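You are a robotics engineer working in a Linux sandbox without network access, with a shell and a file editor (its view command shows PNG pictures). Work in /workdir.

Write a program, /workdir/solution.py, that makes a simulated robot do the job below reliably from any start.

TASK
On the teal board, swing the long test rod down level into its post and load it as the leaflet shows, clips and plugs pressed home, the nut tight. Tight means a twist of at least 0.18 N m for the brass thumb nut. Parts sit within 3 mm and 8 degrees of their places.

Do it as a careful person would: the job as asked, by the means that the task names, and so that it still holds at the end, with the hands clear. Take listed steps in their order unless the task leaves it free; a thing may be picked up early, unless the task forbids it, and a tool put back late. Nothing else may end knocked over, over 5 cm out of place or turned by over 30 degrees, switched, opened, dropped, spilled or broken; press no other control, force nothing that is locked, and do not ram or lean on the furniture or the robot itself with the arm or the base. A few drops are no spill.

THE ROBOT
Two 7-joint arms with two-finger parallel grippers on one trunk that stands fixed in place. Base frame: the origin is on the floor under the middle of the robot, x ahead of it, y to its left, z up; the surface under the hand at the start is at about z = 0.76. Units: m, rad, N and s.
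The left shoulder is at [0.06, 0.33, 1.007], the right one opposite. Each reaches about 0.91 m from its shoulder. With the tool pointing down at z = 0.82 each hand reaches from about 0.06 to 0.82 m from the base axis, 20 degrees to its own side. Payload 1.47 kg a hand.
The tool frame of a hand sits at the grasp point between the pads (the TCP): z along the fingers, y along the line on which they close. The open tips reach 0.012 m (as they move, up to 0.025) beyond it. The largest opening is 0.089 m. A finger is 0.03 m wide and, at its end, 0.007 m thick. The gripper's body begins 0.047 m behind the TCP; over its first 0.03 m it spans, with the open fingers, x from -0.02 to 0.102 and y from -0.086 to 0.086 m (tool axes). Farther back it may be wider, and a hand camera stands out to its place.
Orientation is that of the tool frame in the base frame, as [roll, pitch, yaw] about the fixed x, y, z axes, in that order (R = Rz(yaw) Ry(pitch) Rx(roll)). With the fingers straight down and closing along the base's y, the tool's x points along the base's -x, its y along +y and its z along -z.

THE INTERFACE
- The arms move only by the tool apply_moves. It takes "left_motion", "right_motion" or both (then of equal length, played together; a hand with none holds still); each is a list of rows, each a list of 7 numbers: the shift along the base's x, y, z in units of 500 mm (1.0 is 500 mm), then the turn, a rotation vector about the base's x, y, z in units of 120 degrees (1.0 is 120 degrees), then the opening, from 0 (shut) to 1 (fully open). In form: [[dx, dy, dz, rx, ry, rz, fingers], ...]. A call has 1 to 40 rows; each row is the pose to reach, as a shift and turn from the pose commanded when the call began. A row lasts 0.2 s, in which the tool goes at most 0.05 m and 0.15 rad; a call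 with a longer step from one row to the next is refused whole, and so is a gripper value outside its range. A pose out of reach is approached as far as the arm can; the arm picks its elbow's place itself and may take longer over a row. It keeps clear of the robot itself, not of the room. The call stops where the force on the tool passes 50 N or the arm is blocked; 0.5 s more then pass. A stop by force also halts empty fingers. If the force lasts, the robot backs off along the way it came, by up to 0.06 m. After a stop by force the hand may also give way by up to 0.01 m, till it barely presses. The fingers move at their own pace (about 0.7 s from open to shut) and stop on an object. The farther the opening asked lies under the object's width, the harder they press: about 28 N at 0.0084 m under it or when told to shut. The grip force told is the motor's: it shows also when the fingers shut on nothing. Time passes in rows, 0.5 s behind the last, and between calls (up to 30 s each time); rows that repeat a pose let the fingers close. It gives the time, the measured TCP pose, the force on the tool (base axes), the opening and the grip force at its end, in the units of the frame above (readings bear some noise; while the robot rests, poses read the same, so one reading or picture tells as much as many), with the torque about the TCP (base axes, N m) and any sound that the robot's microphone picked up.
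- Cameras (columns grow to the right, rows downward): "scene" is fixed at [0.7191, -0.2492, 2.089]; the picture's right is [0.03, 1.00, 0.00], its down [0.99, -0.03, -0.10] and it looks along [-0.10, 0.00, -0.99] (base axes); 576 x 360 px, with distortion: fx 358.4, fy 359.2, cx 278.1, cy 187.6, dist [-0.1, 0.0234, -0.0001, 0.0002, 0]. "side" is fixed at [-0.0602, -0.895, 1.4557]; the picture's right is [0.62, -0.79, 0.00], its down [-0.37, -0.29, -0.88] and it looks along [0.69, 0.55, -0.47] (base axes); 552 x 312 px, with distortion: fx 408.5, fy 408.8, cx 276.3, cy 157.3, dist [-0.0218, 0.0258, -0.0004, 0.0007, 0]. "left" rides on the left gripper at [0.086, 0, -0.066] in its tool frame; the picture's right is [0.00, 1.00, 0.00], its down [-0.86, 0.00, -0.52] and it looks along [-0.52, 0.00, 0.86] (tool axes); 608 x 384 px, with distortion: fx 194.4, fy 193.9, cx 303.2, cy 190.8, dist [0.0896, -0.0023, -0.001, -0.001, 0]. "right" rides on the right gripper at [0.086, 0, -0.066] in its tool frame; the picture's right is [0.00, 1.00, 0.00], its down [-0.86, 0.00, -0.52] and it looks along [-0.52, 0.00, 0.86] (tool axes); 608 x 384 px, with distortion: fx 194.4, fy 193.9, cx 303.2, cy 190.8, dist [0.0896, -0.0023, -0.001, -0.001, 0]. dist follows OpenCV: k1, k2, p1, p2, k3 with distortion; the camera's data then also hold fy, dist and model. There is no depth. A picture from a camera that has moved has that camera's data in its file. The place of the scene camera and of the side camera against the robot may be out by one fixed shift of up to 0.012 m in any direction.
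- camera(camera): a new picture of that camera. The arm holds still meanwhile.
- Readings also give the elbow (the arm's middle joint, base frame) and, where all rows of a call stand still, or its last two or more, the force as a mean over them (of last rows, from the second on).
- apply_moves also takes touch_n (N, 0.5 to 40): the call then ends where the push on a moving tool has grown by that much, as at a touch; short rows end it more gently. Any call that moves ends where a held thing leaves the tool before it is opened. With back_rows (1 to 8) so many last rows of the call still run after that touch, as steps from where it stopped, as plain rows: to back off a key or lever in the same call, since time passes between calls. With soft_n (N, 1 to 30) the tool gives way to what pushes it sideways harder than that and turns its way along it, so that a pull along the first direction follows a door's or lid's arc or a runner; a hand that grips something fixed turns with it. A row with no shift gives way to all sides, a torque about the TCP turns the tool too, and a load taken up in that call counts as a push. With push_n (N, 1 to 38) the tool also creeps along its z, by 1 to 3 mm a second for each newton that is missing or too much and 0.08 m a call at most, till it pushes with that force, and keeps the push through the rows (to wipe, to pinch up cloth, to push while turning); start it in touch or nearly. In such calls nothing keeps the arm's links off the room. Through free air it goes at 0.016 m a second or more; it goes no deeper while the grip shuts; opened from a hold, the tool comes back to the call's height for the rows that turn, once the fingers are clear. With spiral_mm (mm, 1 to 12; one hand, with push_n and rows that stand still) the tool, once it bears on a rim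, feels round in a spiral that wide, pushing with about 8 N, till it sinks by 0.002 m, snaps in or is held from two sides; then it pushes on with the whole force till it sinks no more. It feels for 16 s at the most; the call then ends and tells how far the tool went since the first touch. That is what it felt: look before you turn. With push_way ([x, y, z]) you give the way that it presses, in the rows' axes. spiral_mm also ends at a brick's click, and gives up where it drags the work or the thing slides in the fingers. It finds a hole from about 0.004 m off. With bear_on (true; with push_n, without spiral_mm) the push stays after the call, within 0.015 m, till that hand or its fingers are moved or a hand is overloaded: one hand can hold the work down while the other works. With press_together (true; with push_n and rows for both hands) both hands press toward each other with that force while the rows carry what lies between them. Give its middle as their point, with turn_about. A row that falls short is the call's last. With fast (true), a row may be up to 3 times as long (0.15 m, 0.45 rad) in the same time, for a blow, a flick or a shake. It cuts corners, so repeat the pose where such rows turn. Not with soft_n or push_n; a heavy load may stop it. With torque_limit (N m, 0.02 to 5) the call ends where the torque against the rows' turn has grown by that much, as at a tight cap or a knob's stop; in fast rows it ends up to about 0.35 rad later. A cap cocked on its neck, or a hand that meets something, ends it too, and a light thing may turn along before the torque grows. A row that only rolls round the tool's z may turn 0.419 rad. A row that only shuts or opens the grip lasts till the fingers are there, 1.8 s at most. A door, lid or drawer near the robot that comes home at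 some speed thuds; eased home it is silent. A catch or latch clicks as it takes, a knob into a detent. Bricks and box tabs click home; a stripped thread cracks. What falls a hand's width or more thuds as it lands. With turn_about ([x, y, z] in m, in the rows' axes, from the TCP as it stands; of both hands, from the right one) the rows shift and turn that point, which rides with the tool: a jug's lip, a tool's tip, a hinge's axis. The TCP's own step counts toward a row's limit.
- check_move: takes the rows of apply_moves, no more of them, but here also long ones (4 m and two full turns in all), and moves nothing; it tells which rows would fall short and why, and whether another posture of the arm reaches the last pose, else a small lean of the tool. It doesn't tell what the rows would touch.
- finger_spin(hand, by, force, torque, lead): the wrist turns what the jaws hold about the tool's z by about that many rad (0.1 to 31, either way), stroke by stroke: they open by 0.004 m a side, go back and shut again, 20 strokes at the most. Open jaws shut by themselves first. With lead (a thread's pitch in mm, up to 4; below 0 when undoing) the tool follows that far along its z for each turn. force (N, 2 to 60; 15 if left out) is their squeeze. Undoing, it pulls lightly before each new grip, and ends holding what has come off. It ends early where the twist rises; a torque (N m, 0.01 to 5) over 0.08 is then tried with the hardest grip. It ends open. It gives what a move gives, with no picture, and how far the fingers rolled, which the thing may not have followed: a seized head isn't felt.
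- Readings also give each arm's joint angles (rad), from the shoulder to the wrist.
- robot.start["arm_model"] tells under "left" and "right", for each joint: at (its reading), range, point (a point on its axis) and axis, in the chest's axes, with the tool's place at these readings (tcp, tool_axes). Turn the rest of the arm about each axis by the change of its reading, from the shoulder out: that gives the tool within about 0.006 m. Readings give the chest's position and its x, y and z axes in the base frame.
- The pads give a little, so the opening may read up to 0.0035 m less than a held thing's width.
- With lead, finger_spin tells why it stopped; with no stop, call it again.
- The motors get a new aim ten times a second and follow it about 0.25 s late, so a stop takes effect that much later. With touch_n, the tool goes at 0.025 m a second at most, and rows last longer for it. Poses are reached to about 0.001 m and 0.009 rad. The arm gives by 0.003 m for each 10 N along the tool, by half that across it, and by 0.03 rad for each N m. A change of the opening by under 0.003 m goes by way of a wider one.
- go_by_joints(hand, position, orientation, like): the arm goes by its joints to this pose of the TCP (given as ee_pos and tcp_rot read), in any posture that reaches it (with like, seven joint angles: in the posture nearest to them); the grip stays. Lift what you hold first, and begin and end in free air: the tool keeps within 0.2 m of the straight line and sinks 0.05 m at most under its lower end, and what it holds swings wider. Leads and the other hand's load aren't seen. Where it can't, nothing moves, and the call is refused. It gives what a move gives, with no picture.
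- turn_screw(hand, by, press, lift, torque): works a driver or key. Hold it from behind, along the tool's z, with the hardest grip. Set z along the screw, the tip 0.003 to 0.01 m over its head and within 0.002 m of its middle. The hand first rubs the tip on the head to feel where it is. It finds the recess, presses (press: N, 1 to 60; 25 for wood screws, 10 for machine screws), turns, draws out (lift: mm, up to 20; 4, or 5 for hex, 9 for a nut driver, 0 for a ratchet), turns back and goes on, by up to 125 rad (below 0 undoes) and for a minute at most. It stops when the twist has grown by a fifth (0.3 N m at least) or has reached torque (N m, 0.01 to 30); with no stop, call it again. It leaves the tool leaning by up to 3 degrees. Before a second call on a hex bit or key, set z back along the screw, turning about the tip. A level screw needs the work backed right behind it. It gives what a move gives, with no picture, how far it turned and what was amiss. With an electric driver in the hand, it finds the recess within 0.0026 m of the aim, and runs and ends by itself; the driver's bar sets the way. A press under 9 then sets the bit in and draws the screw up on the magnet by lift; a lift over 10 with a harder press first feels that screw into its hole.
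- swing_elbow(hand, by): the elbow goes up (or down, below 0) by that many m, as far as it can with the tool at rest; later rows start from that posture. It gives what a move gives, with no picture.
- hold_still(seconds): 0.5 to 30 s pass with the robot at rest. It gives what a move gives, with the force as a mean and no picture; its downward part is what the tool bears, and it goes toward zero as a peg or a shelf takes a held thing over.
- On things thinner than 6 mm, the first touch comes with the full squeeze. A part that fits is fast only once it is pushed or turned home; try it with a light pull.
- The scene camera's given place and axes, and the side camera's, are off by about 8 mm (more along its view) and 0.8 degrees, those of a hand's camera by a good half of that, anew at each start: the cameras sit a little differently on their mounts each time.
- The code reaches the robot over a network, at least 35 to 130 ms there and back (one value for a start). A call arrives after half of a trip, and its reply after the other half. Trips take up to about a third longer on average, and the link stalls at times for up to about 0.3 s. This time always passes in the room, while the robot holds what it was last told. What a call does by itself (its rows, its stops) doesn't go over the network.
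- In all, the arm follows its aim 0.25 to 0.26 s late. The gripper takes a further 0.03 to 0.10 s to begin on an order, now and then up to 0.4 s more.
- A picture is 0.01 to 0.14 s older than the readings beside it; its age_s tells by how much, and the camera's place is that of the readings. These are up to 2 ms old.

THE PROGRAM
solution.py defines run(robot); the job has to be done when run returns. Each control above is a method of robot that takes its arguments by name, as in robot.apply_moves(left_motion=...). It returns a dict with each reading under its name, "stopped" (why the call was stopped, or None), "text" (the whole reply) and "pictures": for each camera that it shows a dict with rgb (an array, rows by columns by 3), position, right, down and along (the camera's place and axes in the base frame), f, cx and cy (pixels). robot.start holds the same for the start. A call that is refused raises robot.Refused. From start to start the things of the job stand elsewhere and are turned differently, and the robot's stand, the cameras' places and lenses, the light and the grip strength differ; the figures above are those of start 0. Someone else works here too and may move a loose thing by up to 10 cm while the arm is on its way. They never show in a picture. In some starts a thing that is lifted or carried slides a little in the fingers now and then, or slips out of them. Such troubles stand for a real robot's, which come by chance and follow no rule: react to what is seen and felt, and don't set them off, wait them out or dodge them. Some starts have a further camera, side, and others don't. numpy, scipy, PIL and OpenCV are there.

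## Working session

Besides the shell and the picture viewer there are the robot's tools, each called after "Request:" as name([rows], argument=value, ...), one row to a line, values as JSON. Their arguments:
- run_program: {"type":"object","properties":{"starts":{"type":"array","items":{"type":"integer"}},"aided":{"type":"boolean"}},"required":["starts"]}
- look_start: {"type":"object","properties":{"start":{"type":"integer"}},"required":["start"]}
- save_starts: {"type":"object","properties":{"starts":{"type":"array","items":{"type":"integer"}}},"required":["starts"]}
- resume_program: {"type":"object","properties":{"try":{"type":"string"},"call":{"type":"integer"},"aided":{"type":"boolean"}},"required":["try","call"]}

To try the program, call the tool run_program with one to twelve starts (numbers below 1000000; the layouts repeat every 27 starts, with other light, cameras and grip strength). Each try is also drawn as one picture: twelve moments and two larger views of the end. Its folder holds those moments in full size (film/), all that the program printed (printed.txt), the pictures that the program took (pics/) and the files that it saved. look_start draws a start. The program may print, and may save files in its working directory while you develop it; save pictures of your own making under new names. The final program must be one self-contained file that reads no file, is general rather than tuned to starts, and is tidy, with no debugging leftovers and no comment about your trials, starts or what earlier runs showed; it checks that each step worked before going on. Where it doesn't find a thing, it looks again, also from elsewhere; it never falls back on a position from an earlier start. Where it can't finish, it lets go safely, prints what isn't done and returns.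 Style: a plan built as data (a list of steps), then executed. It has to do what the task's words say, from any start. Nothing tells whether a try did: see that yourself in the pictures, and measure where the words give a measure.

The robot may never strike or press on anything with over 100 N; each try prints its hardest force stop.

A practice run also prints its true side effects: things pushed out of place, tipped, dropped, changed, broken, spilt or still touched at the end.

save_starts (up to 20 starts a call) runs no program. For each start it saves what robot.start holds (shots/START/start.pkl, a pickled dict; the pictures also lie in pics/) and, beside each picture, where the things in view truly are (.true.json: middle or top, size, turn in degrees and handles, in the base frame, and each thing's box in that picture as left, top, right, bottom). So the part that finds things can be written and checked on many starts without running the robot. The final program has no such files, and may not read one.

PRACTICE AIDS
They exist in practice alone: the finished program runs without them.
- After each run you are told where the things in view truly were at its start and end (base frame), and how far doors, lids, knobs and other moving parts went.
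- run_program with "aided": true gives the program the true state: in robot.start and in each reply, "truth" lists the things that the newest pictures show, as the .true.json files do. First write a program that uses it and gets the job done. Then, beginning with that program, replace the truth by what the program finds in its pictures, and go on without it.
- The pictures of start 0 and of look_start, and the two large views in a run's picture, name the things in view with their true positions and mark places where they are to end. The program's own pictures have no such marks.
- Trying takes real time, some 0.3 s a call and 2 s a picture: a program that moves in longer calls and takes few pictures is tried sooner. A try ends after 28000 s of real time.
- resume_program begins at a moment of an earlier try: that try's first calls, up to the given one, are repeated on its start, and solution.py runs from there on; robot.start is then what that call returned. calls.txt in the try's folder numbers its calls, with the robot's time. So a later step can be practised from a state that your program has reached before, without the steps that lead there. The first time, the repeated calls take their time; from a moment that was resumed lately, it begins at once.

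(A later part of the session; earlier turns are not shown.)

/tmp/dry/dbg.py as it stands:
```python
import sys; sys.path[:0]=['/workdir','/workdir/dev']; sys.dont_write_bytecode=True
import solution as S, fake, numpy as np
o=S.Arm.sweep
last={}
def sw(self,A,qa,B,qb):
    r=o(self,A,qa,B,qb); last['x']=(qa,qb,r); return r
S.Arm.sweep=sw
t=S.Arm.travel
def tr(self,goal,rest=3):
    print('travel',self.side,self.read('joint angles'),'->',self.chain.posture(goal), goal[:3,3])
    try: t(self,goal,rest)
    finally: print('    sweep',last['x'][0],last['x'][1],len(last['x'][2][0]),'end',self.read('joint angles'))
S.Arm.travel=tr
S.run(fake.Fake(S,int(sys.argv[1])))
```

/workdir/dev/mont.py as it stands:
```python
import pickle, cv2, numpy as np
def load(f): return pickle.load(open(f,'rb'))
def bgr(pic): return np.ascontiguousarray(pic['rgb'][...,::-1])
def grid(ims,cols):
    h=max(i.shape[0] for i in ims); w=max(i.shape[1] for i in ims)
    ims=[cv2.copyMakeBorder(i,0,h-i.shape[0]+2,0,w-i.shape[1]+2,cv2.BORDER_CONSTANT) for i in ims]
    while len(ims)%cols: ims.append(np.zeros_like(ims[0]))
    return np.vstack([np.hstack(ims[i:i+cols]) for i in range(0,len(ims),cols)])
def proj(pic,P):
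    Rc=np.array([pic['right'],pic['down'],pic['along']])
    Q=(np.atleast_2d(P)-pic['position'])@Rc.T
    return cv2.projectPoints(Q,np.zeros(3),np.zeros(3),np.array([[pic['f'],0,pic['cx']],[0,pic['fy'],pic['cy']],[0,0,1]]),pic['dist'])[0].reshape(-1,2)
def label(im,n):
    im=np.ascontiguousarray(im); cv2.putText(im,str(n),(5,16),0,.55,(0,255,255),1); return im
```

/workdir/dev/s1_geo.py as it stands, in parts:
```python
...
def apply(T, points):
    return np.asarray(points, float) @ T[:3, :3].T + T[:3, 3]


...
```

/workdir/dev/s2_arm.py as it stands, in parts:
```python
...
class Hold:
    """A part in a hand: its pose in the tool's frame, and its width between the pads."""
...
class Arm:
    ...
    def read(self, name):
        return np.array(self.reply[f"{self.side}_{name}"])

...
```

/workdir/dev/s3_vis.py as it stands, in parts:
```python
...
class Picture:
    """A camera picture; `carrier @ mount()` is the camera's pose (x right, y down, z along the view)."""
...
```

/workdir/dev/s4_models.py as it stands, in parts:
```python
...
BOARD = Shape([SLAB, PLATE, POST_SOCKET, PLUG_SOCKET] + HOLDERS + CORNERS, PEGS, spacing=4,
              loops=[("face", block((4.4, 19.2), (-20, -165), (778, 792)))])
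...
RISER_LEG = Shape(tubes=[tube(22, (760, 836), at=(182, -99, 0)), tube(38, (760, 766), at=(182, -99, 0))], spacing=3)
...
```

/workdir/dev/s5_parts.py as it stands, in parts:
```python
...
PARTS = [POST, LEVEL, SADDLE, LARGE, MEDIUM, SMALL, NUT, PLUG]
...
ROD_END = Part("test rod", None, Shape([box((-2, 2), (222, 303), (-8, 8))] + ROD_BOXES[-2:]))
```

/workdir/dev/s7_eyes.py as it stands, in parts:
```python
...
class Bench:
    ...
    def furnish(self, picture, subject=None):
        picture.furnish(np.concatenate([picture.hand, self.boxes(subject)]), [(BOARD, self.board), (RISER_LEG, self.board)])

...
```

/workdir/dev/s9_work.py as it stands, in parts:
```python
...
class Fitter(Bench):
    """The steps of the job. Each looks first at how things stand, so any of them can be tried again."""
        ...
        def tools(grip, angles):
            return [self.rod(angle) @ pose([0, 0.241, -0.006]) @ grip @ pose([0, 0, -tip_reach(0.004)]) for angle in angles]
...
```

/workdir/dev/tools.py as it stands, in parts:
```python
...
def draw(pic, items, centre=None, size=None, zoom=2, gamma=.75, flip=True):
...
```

View /workdir/runs/013_start90/film.png

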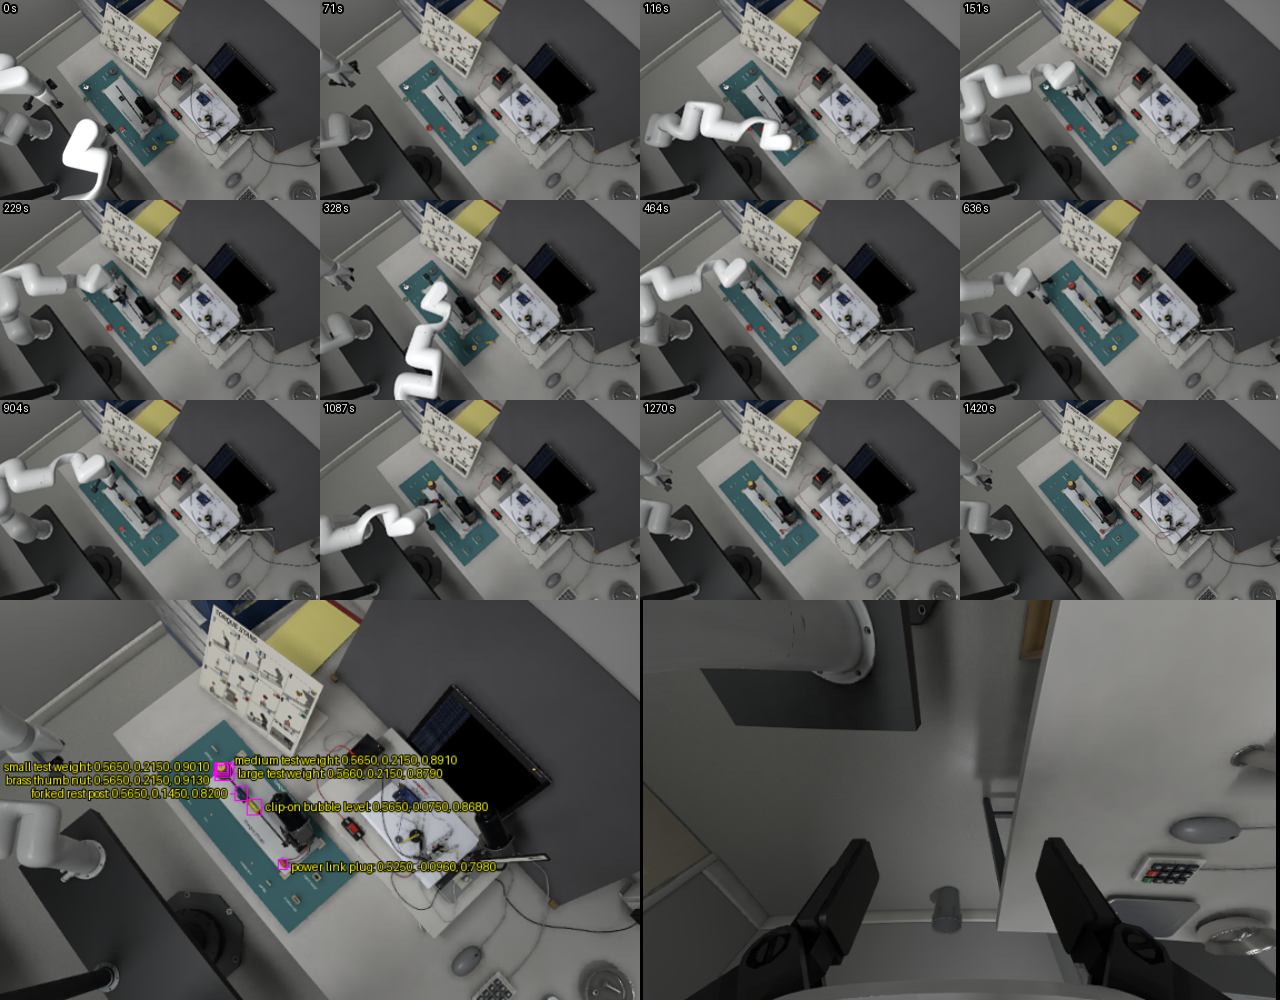

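```bash
cd /workdir; ls -la --time-style=full-iso runs/013_start90 | head -20; cat > dev/lg.py <<'EOF'
"""lg.py RUN n n n ... : crops of logged pictures with their last fit -> view/a.png"""
exec(open('/workdir/dev/tools.py').read())
np.set_printoptions(precision=2, suppress=True, linewidth=200)
BY = {p.name: p for p in PARTS + [ROD_END]}
def getlog(run): return pickle.load(open(glob.glob(f'/workdir/runs/{run}*/log.pk')[-1], 'rb'))
def pic(e):
    m = e['mounts'][e['side']]
    p = Picture({'rgb': cv2.imdecode(e['jpg'], 1), 'position': [0, 0, 0], 'along': Z, 'down': Y, 'f': e['focal'][0], 'fy': e['focal'][1], 'cx': e['centre'][0], 'cy': e['centre'][1], 'dist': e['lens']}, e['carrier'], lambda: m)
    p.hand = e['hand']; p.furnish(e['blockers'], [] if e['board'] is None else [(BOARD, e['board']), (RISER_LEG, e['board'])]); return p
def bench(e, layout):
    start = pickle.load(open(f'/workdir/shots/{layout % 27}/start.pkl', 'rb'))
    f = Fitter(types.SimpleNamespace(start=start)); f.board, f.easel, f.rod_angle, f.places = e['board'], e['easel'], e['rod'], {BY[n]: T for n, T in e['places'].items()}
    for a in f.arms:
        f.mounts[a], a.order, a.reply = e['mounts'][a.side], e['order'][a.side], e['reply'][a.side]; h = e['hold'][a.side]; a.hold = h and Hold(BY[h[0]], h[1], h[2])
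    return f
if __name__ == '__main__':
    L = getlog(sys.argv[1]); ims = []; full = sys.argv[2] == 'full'
    for n in sys.argv[2 + full:]:
        e = L[int(n) - 1]; p = pic(e); fits = [(BY[f[0]], f[1]) for f in e['fits'][-1:]]
        if full or not fits: ims.append(label(draw(p, [(q.shape, T) for q, T in fits], zoom=1 if full else .5, size=None), f'p{n}')); continue
        part, T = fits[0]; c = apply(T, part.middle); size = int(np.clip(2.6 * np.linalg.norm(part.shape.hull - part.middle, axis=1).max() * 194 / np.linalg.norm(p.eye - c) * 1.15, 60, 300))
        ims += [label(draw(p, it, c, (size, size), zoom=300 / size), f'p{n} {e["fits"][-1][2]:.2f}') for it in ([], [(part.shape, T)])]
    cv2.imwrite('/workdir/view/a.png', grid(ims, 3 if full else 6))
EOF
python3 dev/lg.py 013 15 27 42 58 72 87 97 98 103
```

```text
total 32300
drwxr-xr-x  4 agent agent     4096 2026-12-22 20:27:03.777045522 +0000 .
drwxr-xr-x 35 agent agent     4096 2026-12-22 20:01:08.545115366 +0000 ..
-rw-r--r--  1 agent agent    12828 1970-01-01 00:00:00.000000000 +0000 calls.txt
drwxr-xr-x  2 agent agent     4096 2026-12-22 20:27:03.701045526 +0000 film
-rw-r--r--  1 agent agent  1335976 1970-01-01 00:00:00.000000000 +0000 film.png
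-rw-r--r--  1 agent agent 31581117 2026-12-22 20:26:31.365046978 +0000 log.pk
drwxr-xr-x  2 agent agent    12288 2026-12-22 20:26:25.347824289 +0000 pics
-rw-r--r--  1 agent agent    15822 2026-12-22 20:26:31.333046979 +0000 printed.txt
-rw-r--r--  1 agent agent    93370 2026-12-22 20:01:08.550337521 +0000 solution.py
```

View /workdir/view/a.png

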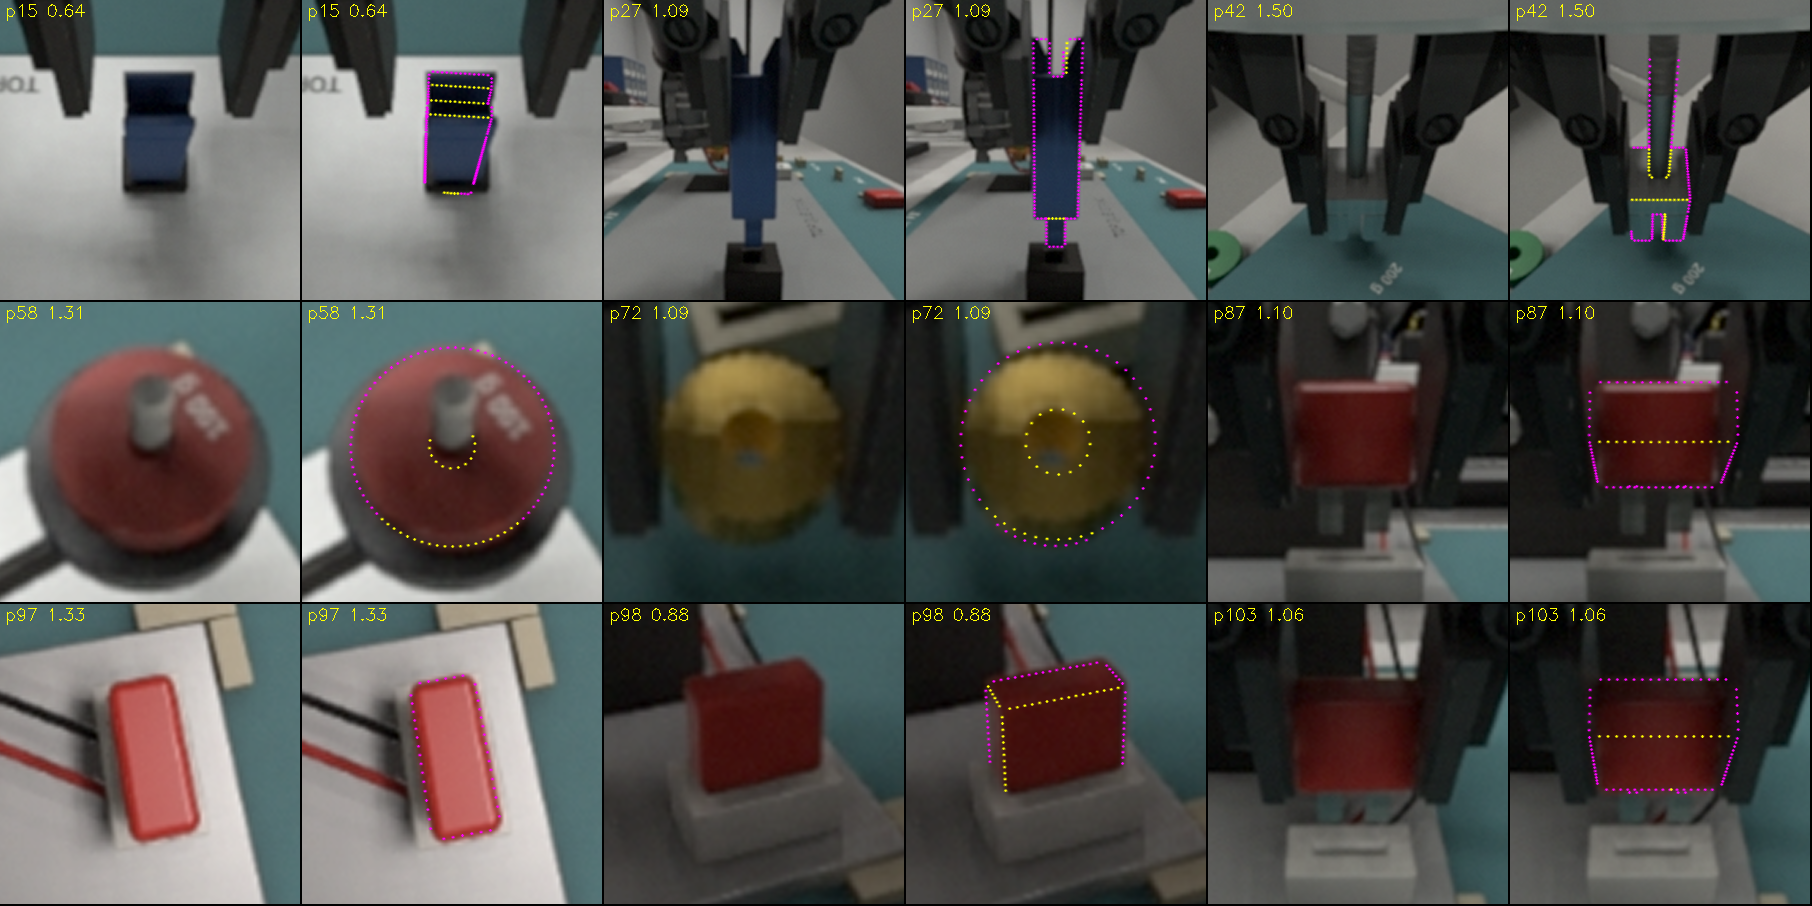

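```bash
cd /workdir; ls -la dev; wc -l dev/*.py solution.py; cat dev/build.sh
```

```text
total 328
drwxr-xr-x 2 agent agent  4096 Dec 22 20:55 .
drwxr-xr-x 8 agent agent  4096 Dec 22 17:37 ..
-rwxr-xr-x 1 agent agent   233 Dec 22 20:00 build.sh
-rw-r--r-- 1 agent agent  1319 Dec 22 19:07 c1.py
-rw-r--r-- 1 agent agent  1753 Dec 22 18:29 cal5.py
-rw-r--r-- 1 agent agent 13986 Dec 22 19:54 closea.pk
-rw-r--r-- 1 agent agent 13818 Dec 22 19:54 closeb.pk
-rw-r--r-- 1 agent agent  2368 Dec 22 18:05 d1.py
-rw-r--r-- 1 agent agent  3180 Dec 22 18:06 d2.py
-rw-r--r-- 1 agent agent   896 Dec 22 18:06 d3.py
-rw-r--r-- 1 agent agent   632 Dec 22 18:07 d4.py
-rw-r--r-- 1 agent agent  1250 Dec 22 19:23 data.py
-rw-r--r-- 1 agent agent  4880 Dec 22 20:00 dbg.py
-rw-r--r-- 1 agent agent  3523 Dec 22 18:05 dims.py
-rw-r--r-- 1 agent agent   645 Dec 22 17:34 ex1.py
-rw-r--r-- 1 agent agent  2453 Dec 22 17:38 ex2.py
-rw-r--r-- 1 agent agent  3000 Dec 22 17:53 ex3.py
-rw-r--r-- 1 agent agent  5131 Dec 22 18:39 ex4.py
-rw-r--r-- 1 agent agent  2240 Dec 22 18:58 ex6.py
-rw-r--r-- 1 agent agent  1092 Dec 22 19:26 f1.py
-rw-r--r-- 1 agent agent   692 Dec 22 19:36 f2.py
-rw-r--r-- 1 agent agent  2532 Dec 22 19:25 f3.py
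-rw-r--r-- 1 agent agent  1818 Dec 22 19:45 f4.py
-rw-r--r-- 1 agent agent   626 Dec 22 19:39 f5.py
-rw-r--r-- 1 agent agent  2147 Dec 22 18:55 fake.py
-rw-r--r-- 1 agent agent  1653 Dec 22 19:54 g1.py
-rw-r--r-- 1 agent agent  1318 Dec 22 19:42 g2.py
-rw-r--r-- 1 agent agent   698 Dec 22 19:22 l1.py
-rw-r--r-- 1 agent agent   373 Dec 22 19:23 l2.py
-rw-r--r-- 1 agent agent  1967 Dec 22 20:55 lg.py
-rw-r--r-- 1 agent agent  2355 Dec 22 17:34 lib0.py
-rw-r--r-- 1 agent agent  2693 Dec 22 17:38 lib1.py
-rw-r--r-- 1 agent agent   247 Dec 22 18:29 m1.py
-rw-r--r-- 1 agent agent   431 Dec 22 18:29 m2.py
-rw-r--r-- 1 agent agent   438 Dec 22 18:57 m3.py
-rw-r--r-- 1 agent agent   397 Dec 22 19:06 m4.py
-rw-r--r-- 1 agent agent   668 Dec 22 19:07 m5.py
-rw-r--r-- 1 agent agent   500 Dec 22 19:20 m6.py
-rw-r--r-- 1 agent agent  2294 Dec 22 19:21 m7.py
-rw-r--r-- 1 agent agent   851 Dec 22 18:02 mont.py
-rw-r--r-- 1 agent agent  2191 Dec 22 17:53 plan3.txt
-rw-r--r-- 1 agent agent  3365 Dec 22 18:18 plan4.txt
-rw-r--r-- 1 agent agent  1463 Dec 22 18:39 plan5.txt
-rw-r--r-- 1 agent agent  3321 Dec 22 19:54 s1_geo.py
-rw-r--r-- 1 agent agent 12929 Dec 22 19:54 s2_arm.py
-rw-r--r-- 1 agent agent 14311 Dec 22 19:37 s3_vis.py
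-rw-r--r-- 1 agent agent  2621 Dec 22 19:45 s4_models.py
-rw-r--r-- 1 agent agent  4507 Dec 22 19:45 s5_parts.py
-rw-r--r-- 1 agent agent 12843 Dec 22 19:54 s6_find.py
-rw-r--r-- 1 agent agent 15124 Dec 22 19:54 s7_eyes.py
-rw-r--r-- 1 agent agent  9035 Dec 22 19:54 s8_grasp.py
-rw-r--r-- 1 agent agent 13798 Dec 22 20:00 s9_work.py
-rw-r--r-- 1 agent agent  1002 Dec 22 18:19 t1.py
-rw-r--r-- 1 agent agent   974 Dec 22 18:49 t2.py
-rw-r--r-- 1 agent agent  1994 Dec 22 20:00 tools.py
-rw-r--r-- 1 agent agent   843 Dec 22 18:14 truths.py
    16 dev/c1.py
    31 dev/cal5.py
    28 dev/d1.py
    27 dev/d2.py
    10 dev/d3.py
    10 dev/d4.py
    18 dev/data.py
    66 dev/dbg.py
    54 dev/dims.py
    14 dev/ex1.py
    33 dev/ex2.py
    43 dev/ex3.py
    78 dev/ex4.py
    37 dev/ex6.py
    13 dev/f1.py
    11 dev/f2.py
    44 dev/f3.py
    20 dev/f4.py
     9 dev/f5.py
    34 dev/fake.py
    26 dev/g1.py
    19 dev/g2.py
    13 dev/l1.py
     7 dev/l2.py
    23 dev/lg.py
    50 dev/lib0.py
    53 dev/lib1.py
     7 dev/m1.py
    10 dev/m2.py
     4 dev/m3.py
     8 dev/m4.py
    12 dev/m5.py
     7 dev/m6.py
    29 dev/m7.py
    14 dev/mont.py
   114 dev/s1_geo.py
   266 dev/s2_arm.py
   278 dev/s3_vis.py
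    44 dev/s4_models.py
    76 dev/s5_parts.py
   232 dev/s6_find.py
   277 dev/s7_eyes.py
   181 dev/s8_grasp.py
   280 dev/s9_work.py
    14 dev/t1.py
    17 dev/t2.py
    29 dev/tools.py
    18 dev/truths.py
  1815 solution.py
  4519 total
#!/bin/bash
# build.sh [dbg [extra python line]]
cd /workdir; cat dev/s[1-9]_*.py > solution.py
if [ "$1" = dbg ]; then cat dev/dbg.py >> solution.py; echo "$2" >> solution.py; fi
python3 -B -c "import solution" && wc -l solution.py
```

```bash
cd /workdir/dev; cat s1_geo.py s2_arm.py
```

```text
import contextlib
import functools
import itertools
import re

import cv2
import numpy as np
from scipy.spatial.transform import Rotation

MM = 0.001
X, Y, Z = np.eye(3)
TABLE, BOARD_TOP = 0.760, 0.772


class Trouble(Exception):
    """A step did not work out; it may be tried again."""


# ---------------------------------------------------------------- poses and boxes

def unit(v):
    v = np.asarray(v, float)
    return v / np.linalg.norm(v, axis=-1, keepdims=True)


def rotation(vector):
    return cv2.Rodrigues(np.asarray(vector, float))[0]


def rotvec(R):
    return Rotation.from_matrix(R[:3, :3]).as_rotvec()


def pose(p=(0, 0, 0), R=None):
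    T = np.eye(4)
    T[:3, 3] = p
    if R is not None:
        T[:3, :3] = R
    return T


def turn(axis, degrees):
    return pose(R=rotation(np.asarray(axis) * np.radians(degrees)))


def inverse(T):
    return pose(-T[:3, :3].T @ T[:3, 3], T[:3, :3].T)


def apply(T, points):
    return np.asarray(points, float) @ T[:3, :3].T + T[:3, 3]


def shifted(T, by):
    return pose(by) @ T


def nudged(T, twist):
    """T moved by twist[:3] and turned about its own origin by twist[3:], in the parent's axes."""
    return pose(T[:3, 3] + twist[:3], rotation(twist[3:]) @ T[:3, :3])


def offset(A, B):
    """The twist that takes pose A to pose B."""
    return np.r_[B[:3, 3] - A[:3, 3], rotvec(B[:3, :3] @ A[:3, :3].T)]


def apart(A, B):
    """Distance (m) and angle (degrees) between two poses."""
    d = offset(A, B)
    return np.linalg.norm(d[:3]), np.degrees(np.linalg.norm(d[3:]))


def axes_from(z, y):
    z = unit(z)
    y = unit(y - z * (z @ y))
    return np.column_stack([np.cross(y, z), y, z])


def attitude(yaw, lean=0.0):
    """Tool pointing down. At yaw 0 the camera is on the robot's side; lean > 0 raises the camera."""
    return turn(Z, yaw) @ turn(Y, lean + 180)


def box(x, y, z, frame=None):
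    """A box given by its extents in mm, as a matrix that maps the unit cube onto it."""
    lo, hi = np.sort(np.array([x, y, z], float) * MM).T
    B = pose((lo + hi) / 2, np.diag((hi - lo) / 2))
    return B if frame is None else frame @ B


def beam(a, b, half):
    along = unit(b - a)
    R = axes_from(along, Y if abs(along[1]) < 0.9 else X)
    return pose((a + b) / 2, R * [half, half, np.linalg.norm(b - a) / 2])


def gaps(first, second, within=0.05):
    """Clearance between every pair of boxes (separating axes), capped at `within`."""
    first, second = np.asarray(first), np.asarray(second)
    out = np.full((len(first), len(second)), within)
    between = first[:, None, :3, 3] - second[None, :, :3, 3]
    bound = np.abs(first[:, None, :3, :3]).sum(-1) + np.abs(second[None, :, :3, :3]).sum(-1)
    i, j = np.nonzero((np.abs(between) - bound).max(-1) < within)
    if len(i):
        a, b = first[i, :3, :3].swapaxes(1, 2), second[j, :3, :3].swapaxes(1, 2)
        ua, ub = unit(a), unit(b)
        lines = np.concatenate([ua, ub, np.cross(ua[:, :, None], ub[:, None]).reshape(-1, 9, 3)], 1)
        lines /= np.maximum(np.linalg.norm(lines, axis=2, keepdims=True), 1e-6)
        spread = np.abs(lines @ np.concatenate([a, b], 1).swapaxes(1, 2)).sum(2)
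        gap = np.abs(lines @ between[i, j, :, None])[..., 0] - spread
        out[i, j] = np.minimum(np.where(spread > 1e-5, gap, -1).max(1), within)
    return out


# ---------------------------------------------------------------- the robot

FULL_OPENING = 0.089
MARGIN = 0.014
CAMERA_MOUNT = pose([0.0865, 0, -0.0658], axes_from([-0.5171, 0, 0.8559], np.array([-0.8559, 0, -0.5171])))


def tip_reach(opening):
    """How far the finger tips reach beyond the TCP; they swing forward as they close."""
    return np.sqrt(0.055 ** 2 - (opening / 2 - 0.009) ** 2) - 0.0299


def hand_boxes(opening):
    """The hand in its tool frame: two finger tips, eight more pieces of the fingers, then body, wrist and camera."""
    w, t = opening / 2 / MM, tip_reach(opening) / MM
    pieces = [(15.5, 0, 7.3, 0, 12), (15.5, 0, 13, 12, 38), (15.5, 0, 18, 38, 50), (15.5, 2, 29, 50, 68),
              (8, 15, 54 - 0.27 * w, 56, 90)]
    fingers = [box((-half, half), (s * (w + inner), s * (w + outer)), (t - far, t - near))
               for half, inner, outer, near, far in pieces for s in (1, -1)]
    return np.array(fingers + [
        box((-22, 30), (-53, 53), (-80, -47)), box((-34, 36), (-53, 53), (-150, -80)),
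        box((-38, 38), (-53, 38), (-180, -150)), box((-38, 38), (-38, 38), (-285, -180)),
        box((-56, -28), (-18, 18), (-121, -80)), box((-18, 18), (-13, 13), (-32, -1), CAMERA_MOUNT),
        beam(np.array([0.035, 0, -0.123]), np.array([0.088, 0, -0.089]), 0.006)])


class Chain:
    """Kinematics of one arm, from the model that the robot gives."""

    def __init__(self, start, side):
        model = start["arm_model"][side]
        chest = pose(start["chest position"], np.array(start["chest axes"]).T)
        self.zero = np.array(model["at"])
        self.low, self.high = np.array(model["range"]).T
        self.points = apply(chest, model["point"])
        self.axes = unit(model["axis"]) @ chest[:3, :3].T
        tool_axes = Rotation.from_matrix(np.array(model["tool_axes"]).T).as_matrix()
        self.tool = chest @ pose(model["tcp"], tool_axes)
        self.column = box((-80, 80), (-80, 80), (-400, 75), pose(self.points[0]))

    def forward(self, q):
        T, points, axes = np.eye(4), np.empty((7, 3)), np.empty((7, 3))
        for i, angle in enumerate(q - self.zero):
            points[i], axes[i] = T[:3, :3] @ self.points[i] + T[:3, 3], T[:3, :3] @ self.axes[i]
            R = rotation(self.axes[i] * angle)
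            T = T @ pose(self.points[i] - R @ self.points[i], R)
        return T @ self.tool, points, axes

    def solve(self, goal, q, upright=0.0, rounds=25, endless_roll=False):
        """Joint angles near q that reach the goal, or None; `upright` pulls the elbow to the top."""
        slack = np.r_[np.zeros(6), 9.0 * endless_roll]
        low, high = self.low - slack, self.high + slack
        for _ in range(rounds):
            T, points, axes = self.forward(q)
            miss = np.r_[goal[:3, 3] - T[:3, 3], 0.3 * cv2.Rodrigues(goal[:3, :3] @ T[:3, :3].T)[0][:, 0]]
            size = np.linalg.norm(miss)
            if size < 5e-4:
                return q
            J = np.vstack([np.cross(axes, T[:3, 3] - points).T, 0.3 * axes.T])
            pull = -upright * min(1.0, size * 20) * q * [0, 0, 1, 0, 0, 0, 0]
            for _ in range(2):
                step = pull + J.T @ np.linalg.solve(J @ J.T + 2e-4 * np.eye(6), miss - J @ pull)
                jammed = ((q <= low + 1e-6) & (step < 0)) | ((q >= high - 1e-6) & (step > 0))
                if not jammed.any():
                    break
                J = J * ~jammed
            q = np.clip(q + step / max(1.0, np.abs(step).max() / 0.5), low, high)
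        return None

    def posture(self, goal):
        """The elbow-up posture for a tool pose, or None if there is none well inside the joint ranges."""
        wrist = goal[:3, 3] - 0.247 * goal[:3, 2] - self.points[0]
        if np.linalg.norm(wrist) > 0.74:
            return None
        q = np.array([np.arctan2(wrist[1], wrist[0]) * self.axes[0, 2], -0.1, 0, 2.0, 0, 1.0, 0])
        T, _, axes = self.forward(q)
        q[6] = rotvec(goal[:3, :3] @ T[:3, :3].T) @ axes[6]
        q = self.solve(goal, q, upright=0.5, rounds=30, endless_roll=True)
        if q is None:
            return None
        q[6] = (q[6] + np.pi) % (2 * np.pi) - np.pi
        return q if self.slack(q) > 0 else None

    def slack(self, q):
        """How far (rad) a posture lies inside the range in which the arm follows rows well."""
        return min(np.minimum(q - self.low, self.high - q).min() - 0.22, q[3] - 0.6, q[5] - 0.25, 0.9 - abs(q[2]))

    def link_boxes(self, q):
        _, p, axes = self.forward(q)
        bend = p[4] + unit(axes[4] * np.sign(axes[4] @ (p[3] - p[4]))) * 0.2
        return np.array([beam(p[6], p[4], 0.05), beam(p[4] - 0.25 * (bend - p[4]), bend, 0.06),
                         beam(bend, p[3], 0.065)])


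class Hold:
    """A part in a hand: its pose in the tool's frame, and its width between the pads."""

    def __init__(self, part, T, width):
        self.part, self.T, self.width = part, T, width


class Arm:
    """One arm: its readings, straight moves, and planned travel among obstacles."""

    def __init__(self, robot, side, obstacles):
        self.robot, self.side, self.obstacles = robot, side, obstacles
        self.chain = Chain(robot.start, side)
        self.sign = 1 if side == "left" else -1
        self.home = pose([0.24, 0.46 * self.sign, 1.06]) @ attitude(90 * self.sign)
        self.reply = robot.start
        self.order = FULL_OPENING
        self.hold = None
        self.trail = []
        self.clicks = 0

    def read(self, name):
        return np.array(self.reply[f"{self.side}_{name}"])

    @property
    def tool(self):
        return pose(self.read("ee_pos"), Rotation.from_euler("xyz", self.read("tcp_rot")).as_matrix())

    @property
    def opening(self):
        return float(self.read("opening"))

    @property
    def parked(self):
        return apart(self.tool, self.home)[0] < 0.03

    def body(self):
        """Boxes round the whole arm, with room to spare, for the other arm to keep away from."""
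        q = self.read("joint angles")
        joints = self.chain.forward(q)[1]
        return np.concatenate([self.tool @ hand_boxes(self.opening), self.chain.link_boxes(q), [beam(joints[0], joints[3], 0.09)]])

    def rows(self, twists, **options):
        """Run rows given as twists from the commanded pose; returns why they stopped, if they did."""
        scale = np.repeat([0.5, np.radians(120)], 3)
        fingers = float(np.clip(self.order / FULL_OPENING, 0, 1))
        rows = [(np.asarray(twist) / scale).tolist() + [fingers] for twist in twists]
        self.reply = self.robot.apply_moves(**{f"{self.side}_motion": rows}, **options)
        self.clicks += bool(re.search("heard:.*(snap|click)", self.reply["text"]))
        return self.reply["stopped"]

    def push(self, force, seconds=0.6, **options):
        """Press straight down."""
        self.rows([np.zeros(6)] * round(seconds / 0.2), push_n=force, push_way=[0, 0, -1], **options)

    def follow(self, path, rest=0, **options):
        """Run a list of closely spaced poses that begins at the present one."""
        while len(path) > 1:
            far = [i for i, T in enumerate(path) if i > 34 or apart(path[0], T)[1] > 150]
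            count = far[0] if far else len(path)
            twists = [offset(path[0], T) for T in path[1:count]]
            stopped = self.rows(twists + twists[-1:] * (rest if count == len(path) else 0), **options)
            if stopped:
                return stopped
            path = path[count - 1:]
        return None

    @staticmethod
    def line(A, B, step=0.04):
        d = offset(A, B)
        count = int(max(np.linalg.norm(d[:3]) / step, np.linalg.norm(d[3:]) / 0.13)) + 1
        return [nudged(A, d * i / count) for i in range(count + 1)]

    def straight(self, goal, step=0.04, rest=0, **options):
        return self.follow(self.line(self.tool, goal, step), rest, **options)

    def settle(self, goal, within=0.3 * MM):
        """Take out what is left between the measured pose and the goal."""
        for _ in range(4):
            distance, angle = apart(self.tool, goal)
            if distance < within and angle < 0.3:
                break
            self.straight(goal, rest=3)

    def fingers(self, opening):
        self.order = opening
        self.rows([np.zeros(6)] * 3)

    def clearance(self, T, q, boxes):
        """The least gap between the boxes and the hand, with its load, and with its arm if a posture is given."""
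        mine = [T @ hand_boxes(self.opening)]
        mine += [T @ self.hold.T @ self.hold.part.solids] if self.hold else []
        mine += [] if q is None else [self.chain.link_boxes(q)]
        return gaps(np.concatenate(mine), boxes).min()

    def sweep(self, A, qa, B, qb):
        """Poses and postures from A to B along a straight line in joint space."""
        ends = [offset(self.chain.forward(q)[0], T) for q, T in ((qa, A), (qb, B))]
        count = max(1, int(max(apart(A, B)[0] / 0.04, apart(A, B)[1] / 8)))
        while True:
            shares = np.linspace(0, 1, count + 1)
            joints = [qa + (qb - qa) * s for s in shares]
            path = [nudged(self.chain.forward(q)[0], ends[0] * (1 - s) + ends[1] * s)
                    for q, s in zip(joints, shares)]
            steps = np.array([apart(a, b) for a, b in zip(path, path[1:])]).max(0) / [0.045, 8.0]
            if steps.max() <= 1:
                return path, joints
            count = int(count * steps.max()) + 1

    def exits(self, T, q, boxes, trail=()):
        """Ways out of a pose into free air, short ones first, as (path, posture at its end)."""
        here = self.clearance(T, q, boxes)
        ways = [Z, -T[:3, 2], unit(Z - T[:3, 2] - 1.5 * X), unit(0.3 * Z - X)]
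        paths = [[shifted(T, way * 0.025 * i) for i in range(1, 17)] for way in ways] + [list(trail)]
        found = [([T], q)] if here >= MARGIN else []
        for path in paths:
            at = q
            for i, step in enumerate(path, 1):
                at = self.chain.solve(step, at)
                gap = -1 if at is None else self.clearance(step, at, boxes)
                if gap < min(0.6 * MARGIN, here - 0.5 * MM):
                    break
                if (i % 3 == 2 or i == len(path)) and gap >= MARGIN:
                    found.append(([T] + path[:i], at))
        return sorted(found, key=lambda item: len(item[0]))

    def crossing(self, ways_out, ways_in, boxes, tries):
        """The shortest free path made of a way out, a sweep of the joints, and a way in."""
        pairs = sorted(itertools.product(ways_out, ways_in), key=lambda ab: len(ab[0][0]) + len(ab[1][0]))
        for (out, qa), (back, qb) in pairs[:tries]:
            path, joints = self.sweep(out[-1], qa, back[-1], qb)
            checks = list(zip(path, joints)) + [(nudged(a, offset(a, b) / 2), None) for a, b in zip(path, path[1:])]
            shuffled = np.random.default_rng(0).permutation(len(checks))
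            if all(self.clearance(*checks[i], boxes) >= MARGIN for i in shuffled):
                return out[:-1] + path + back[-2::-1]
        return None

    def route(self, goal):
        """A free path to the goal, direct or by way of a high pose on the arm's own side. None if none is found."""
        q_goal = self.chain.posture(goal)
        if q_goal is None:
            return None
        boxes, start = self.obstacles(self), self.tool
        trail = self.line(start, self.trail[-1])[1:] + self.trail[-2::-1] if self.trail else []
        ways_out, ways_in = self.exits(start, self.read("joint angles"), boxes, trail), self.exits(goal, q_goal, boxes)
        path = self.crossing(ways_out, ways_in, boxes, 80)
        for place, yaw in itertools.product([(0.28, 0.22, 1.08), (0.36, 0.38, 1.14), (0.40, 0.1, 1.16)], (120, 200, 60, 270)):
            if path or not ways_out or not ways_in:
                break
            hub = pose(np.multiply(place, [1, self.sign, 1])) @ attitude(yaw * self.sign)
            via = [([hub], self.chain.posture(hub))]
            if via[0][1] is not None:
                first = self.crossing(ways_out, via, boxes, 25)
                last = first and self.crossing(via, ways_in, boxes, 25)
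                path = last and first + last[1:]
        return path

    def travel(self, goal, rest=3):
        for _ in range(2):
            path = self.route(goal)
            if path is None:
                raise Trouble(f"no free way for the {self.side} hand")
            stopped = self.follow(path, rest)
            self.trail = path[:1 + int(np.argmin([sum(apart(T, self.tool) * np.array([1, 0.003])) for T in path]))]
            if stopped:
                raise Trouble(f"the {self.side} hand was stopped on its way: {stopped}")
            distance, angle = apart(self.tool, goal)
            if distance < 0.008 and angle < 3:
                return
        raise Trouble(f"the {self.side} hand fell short of its goal")
```

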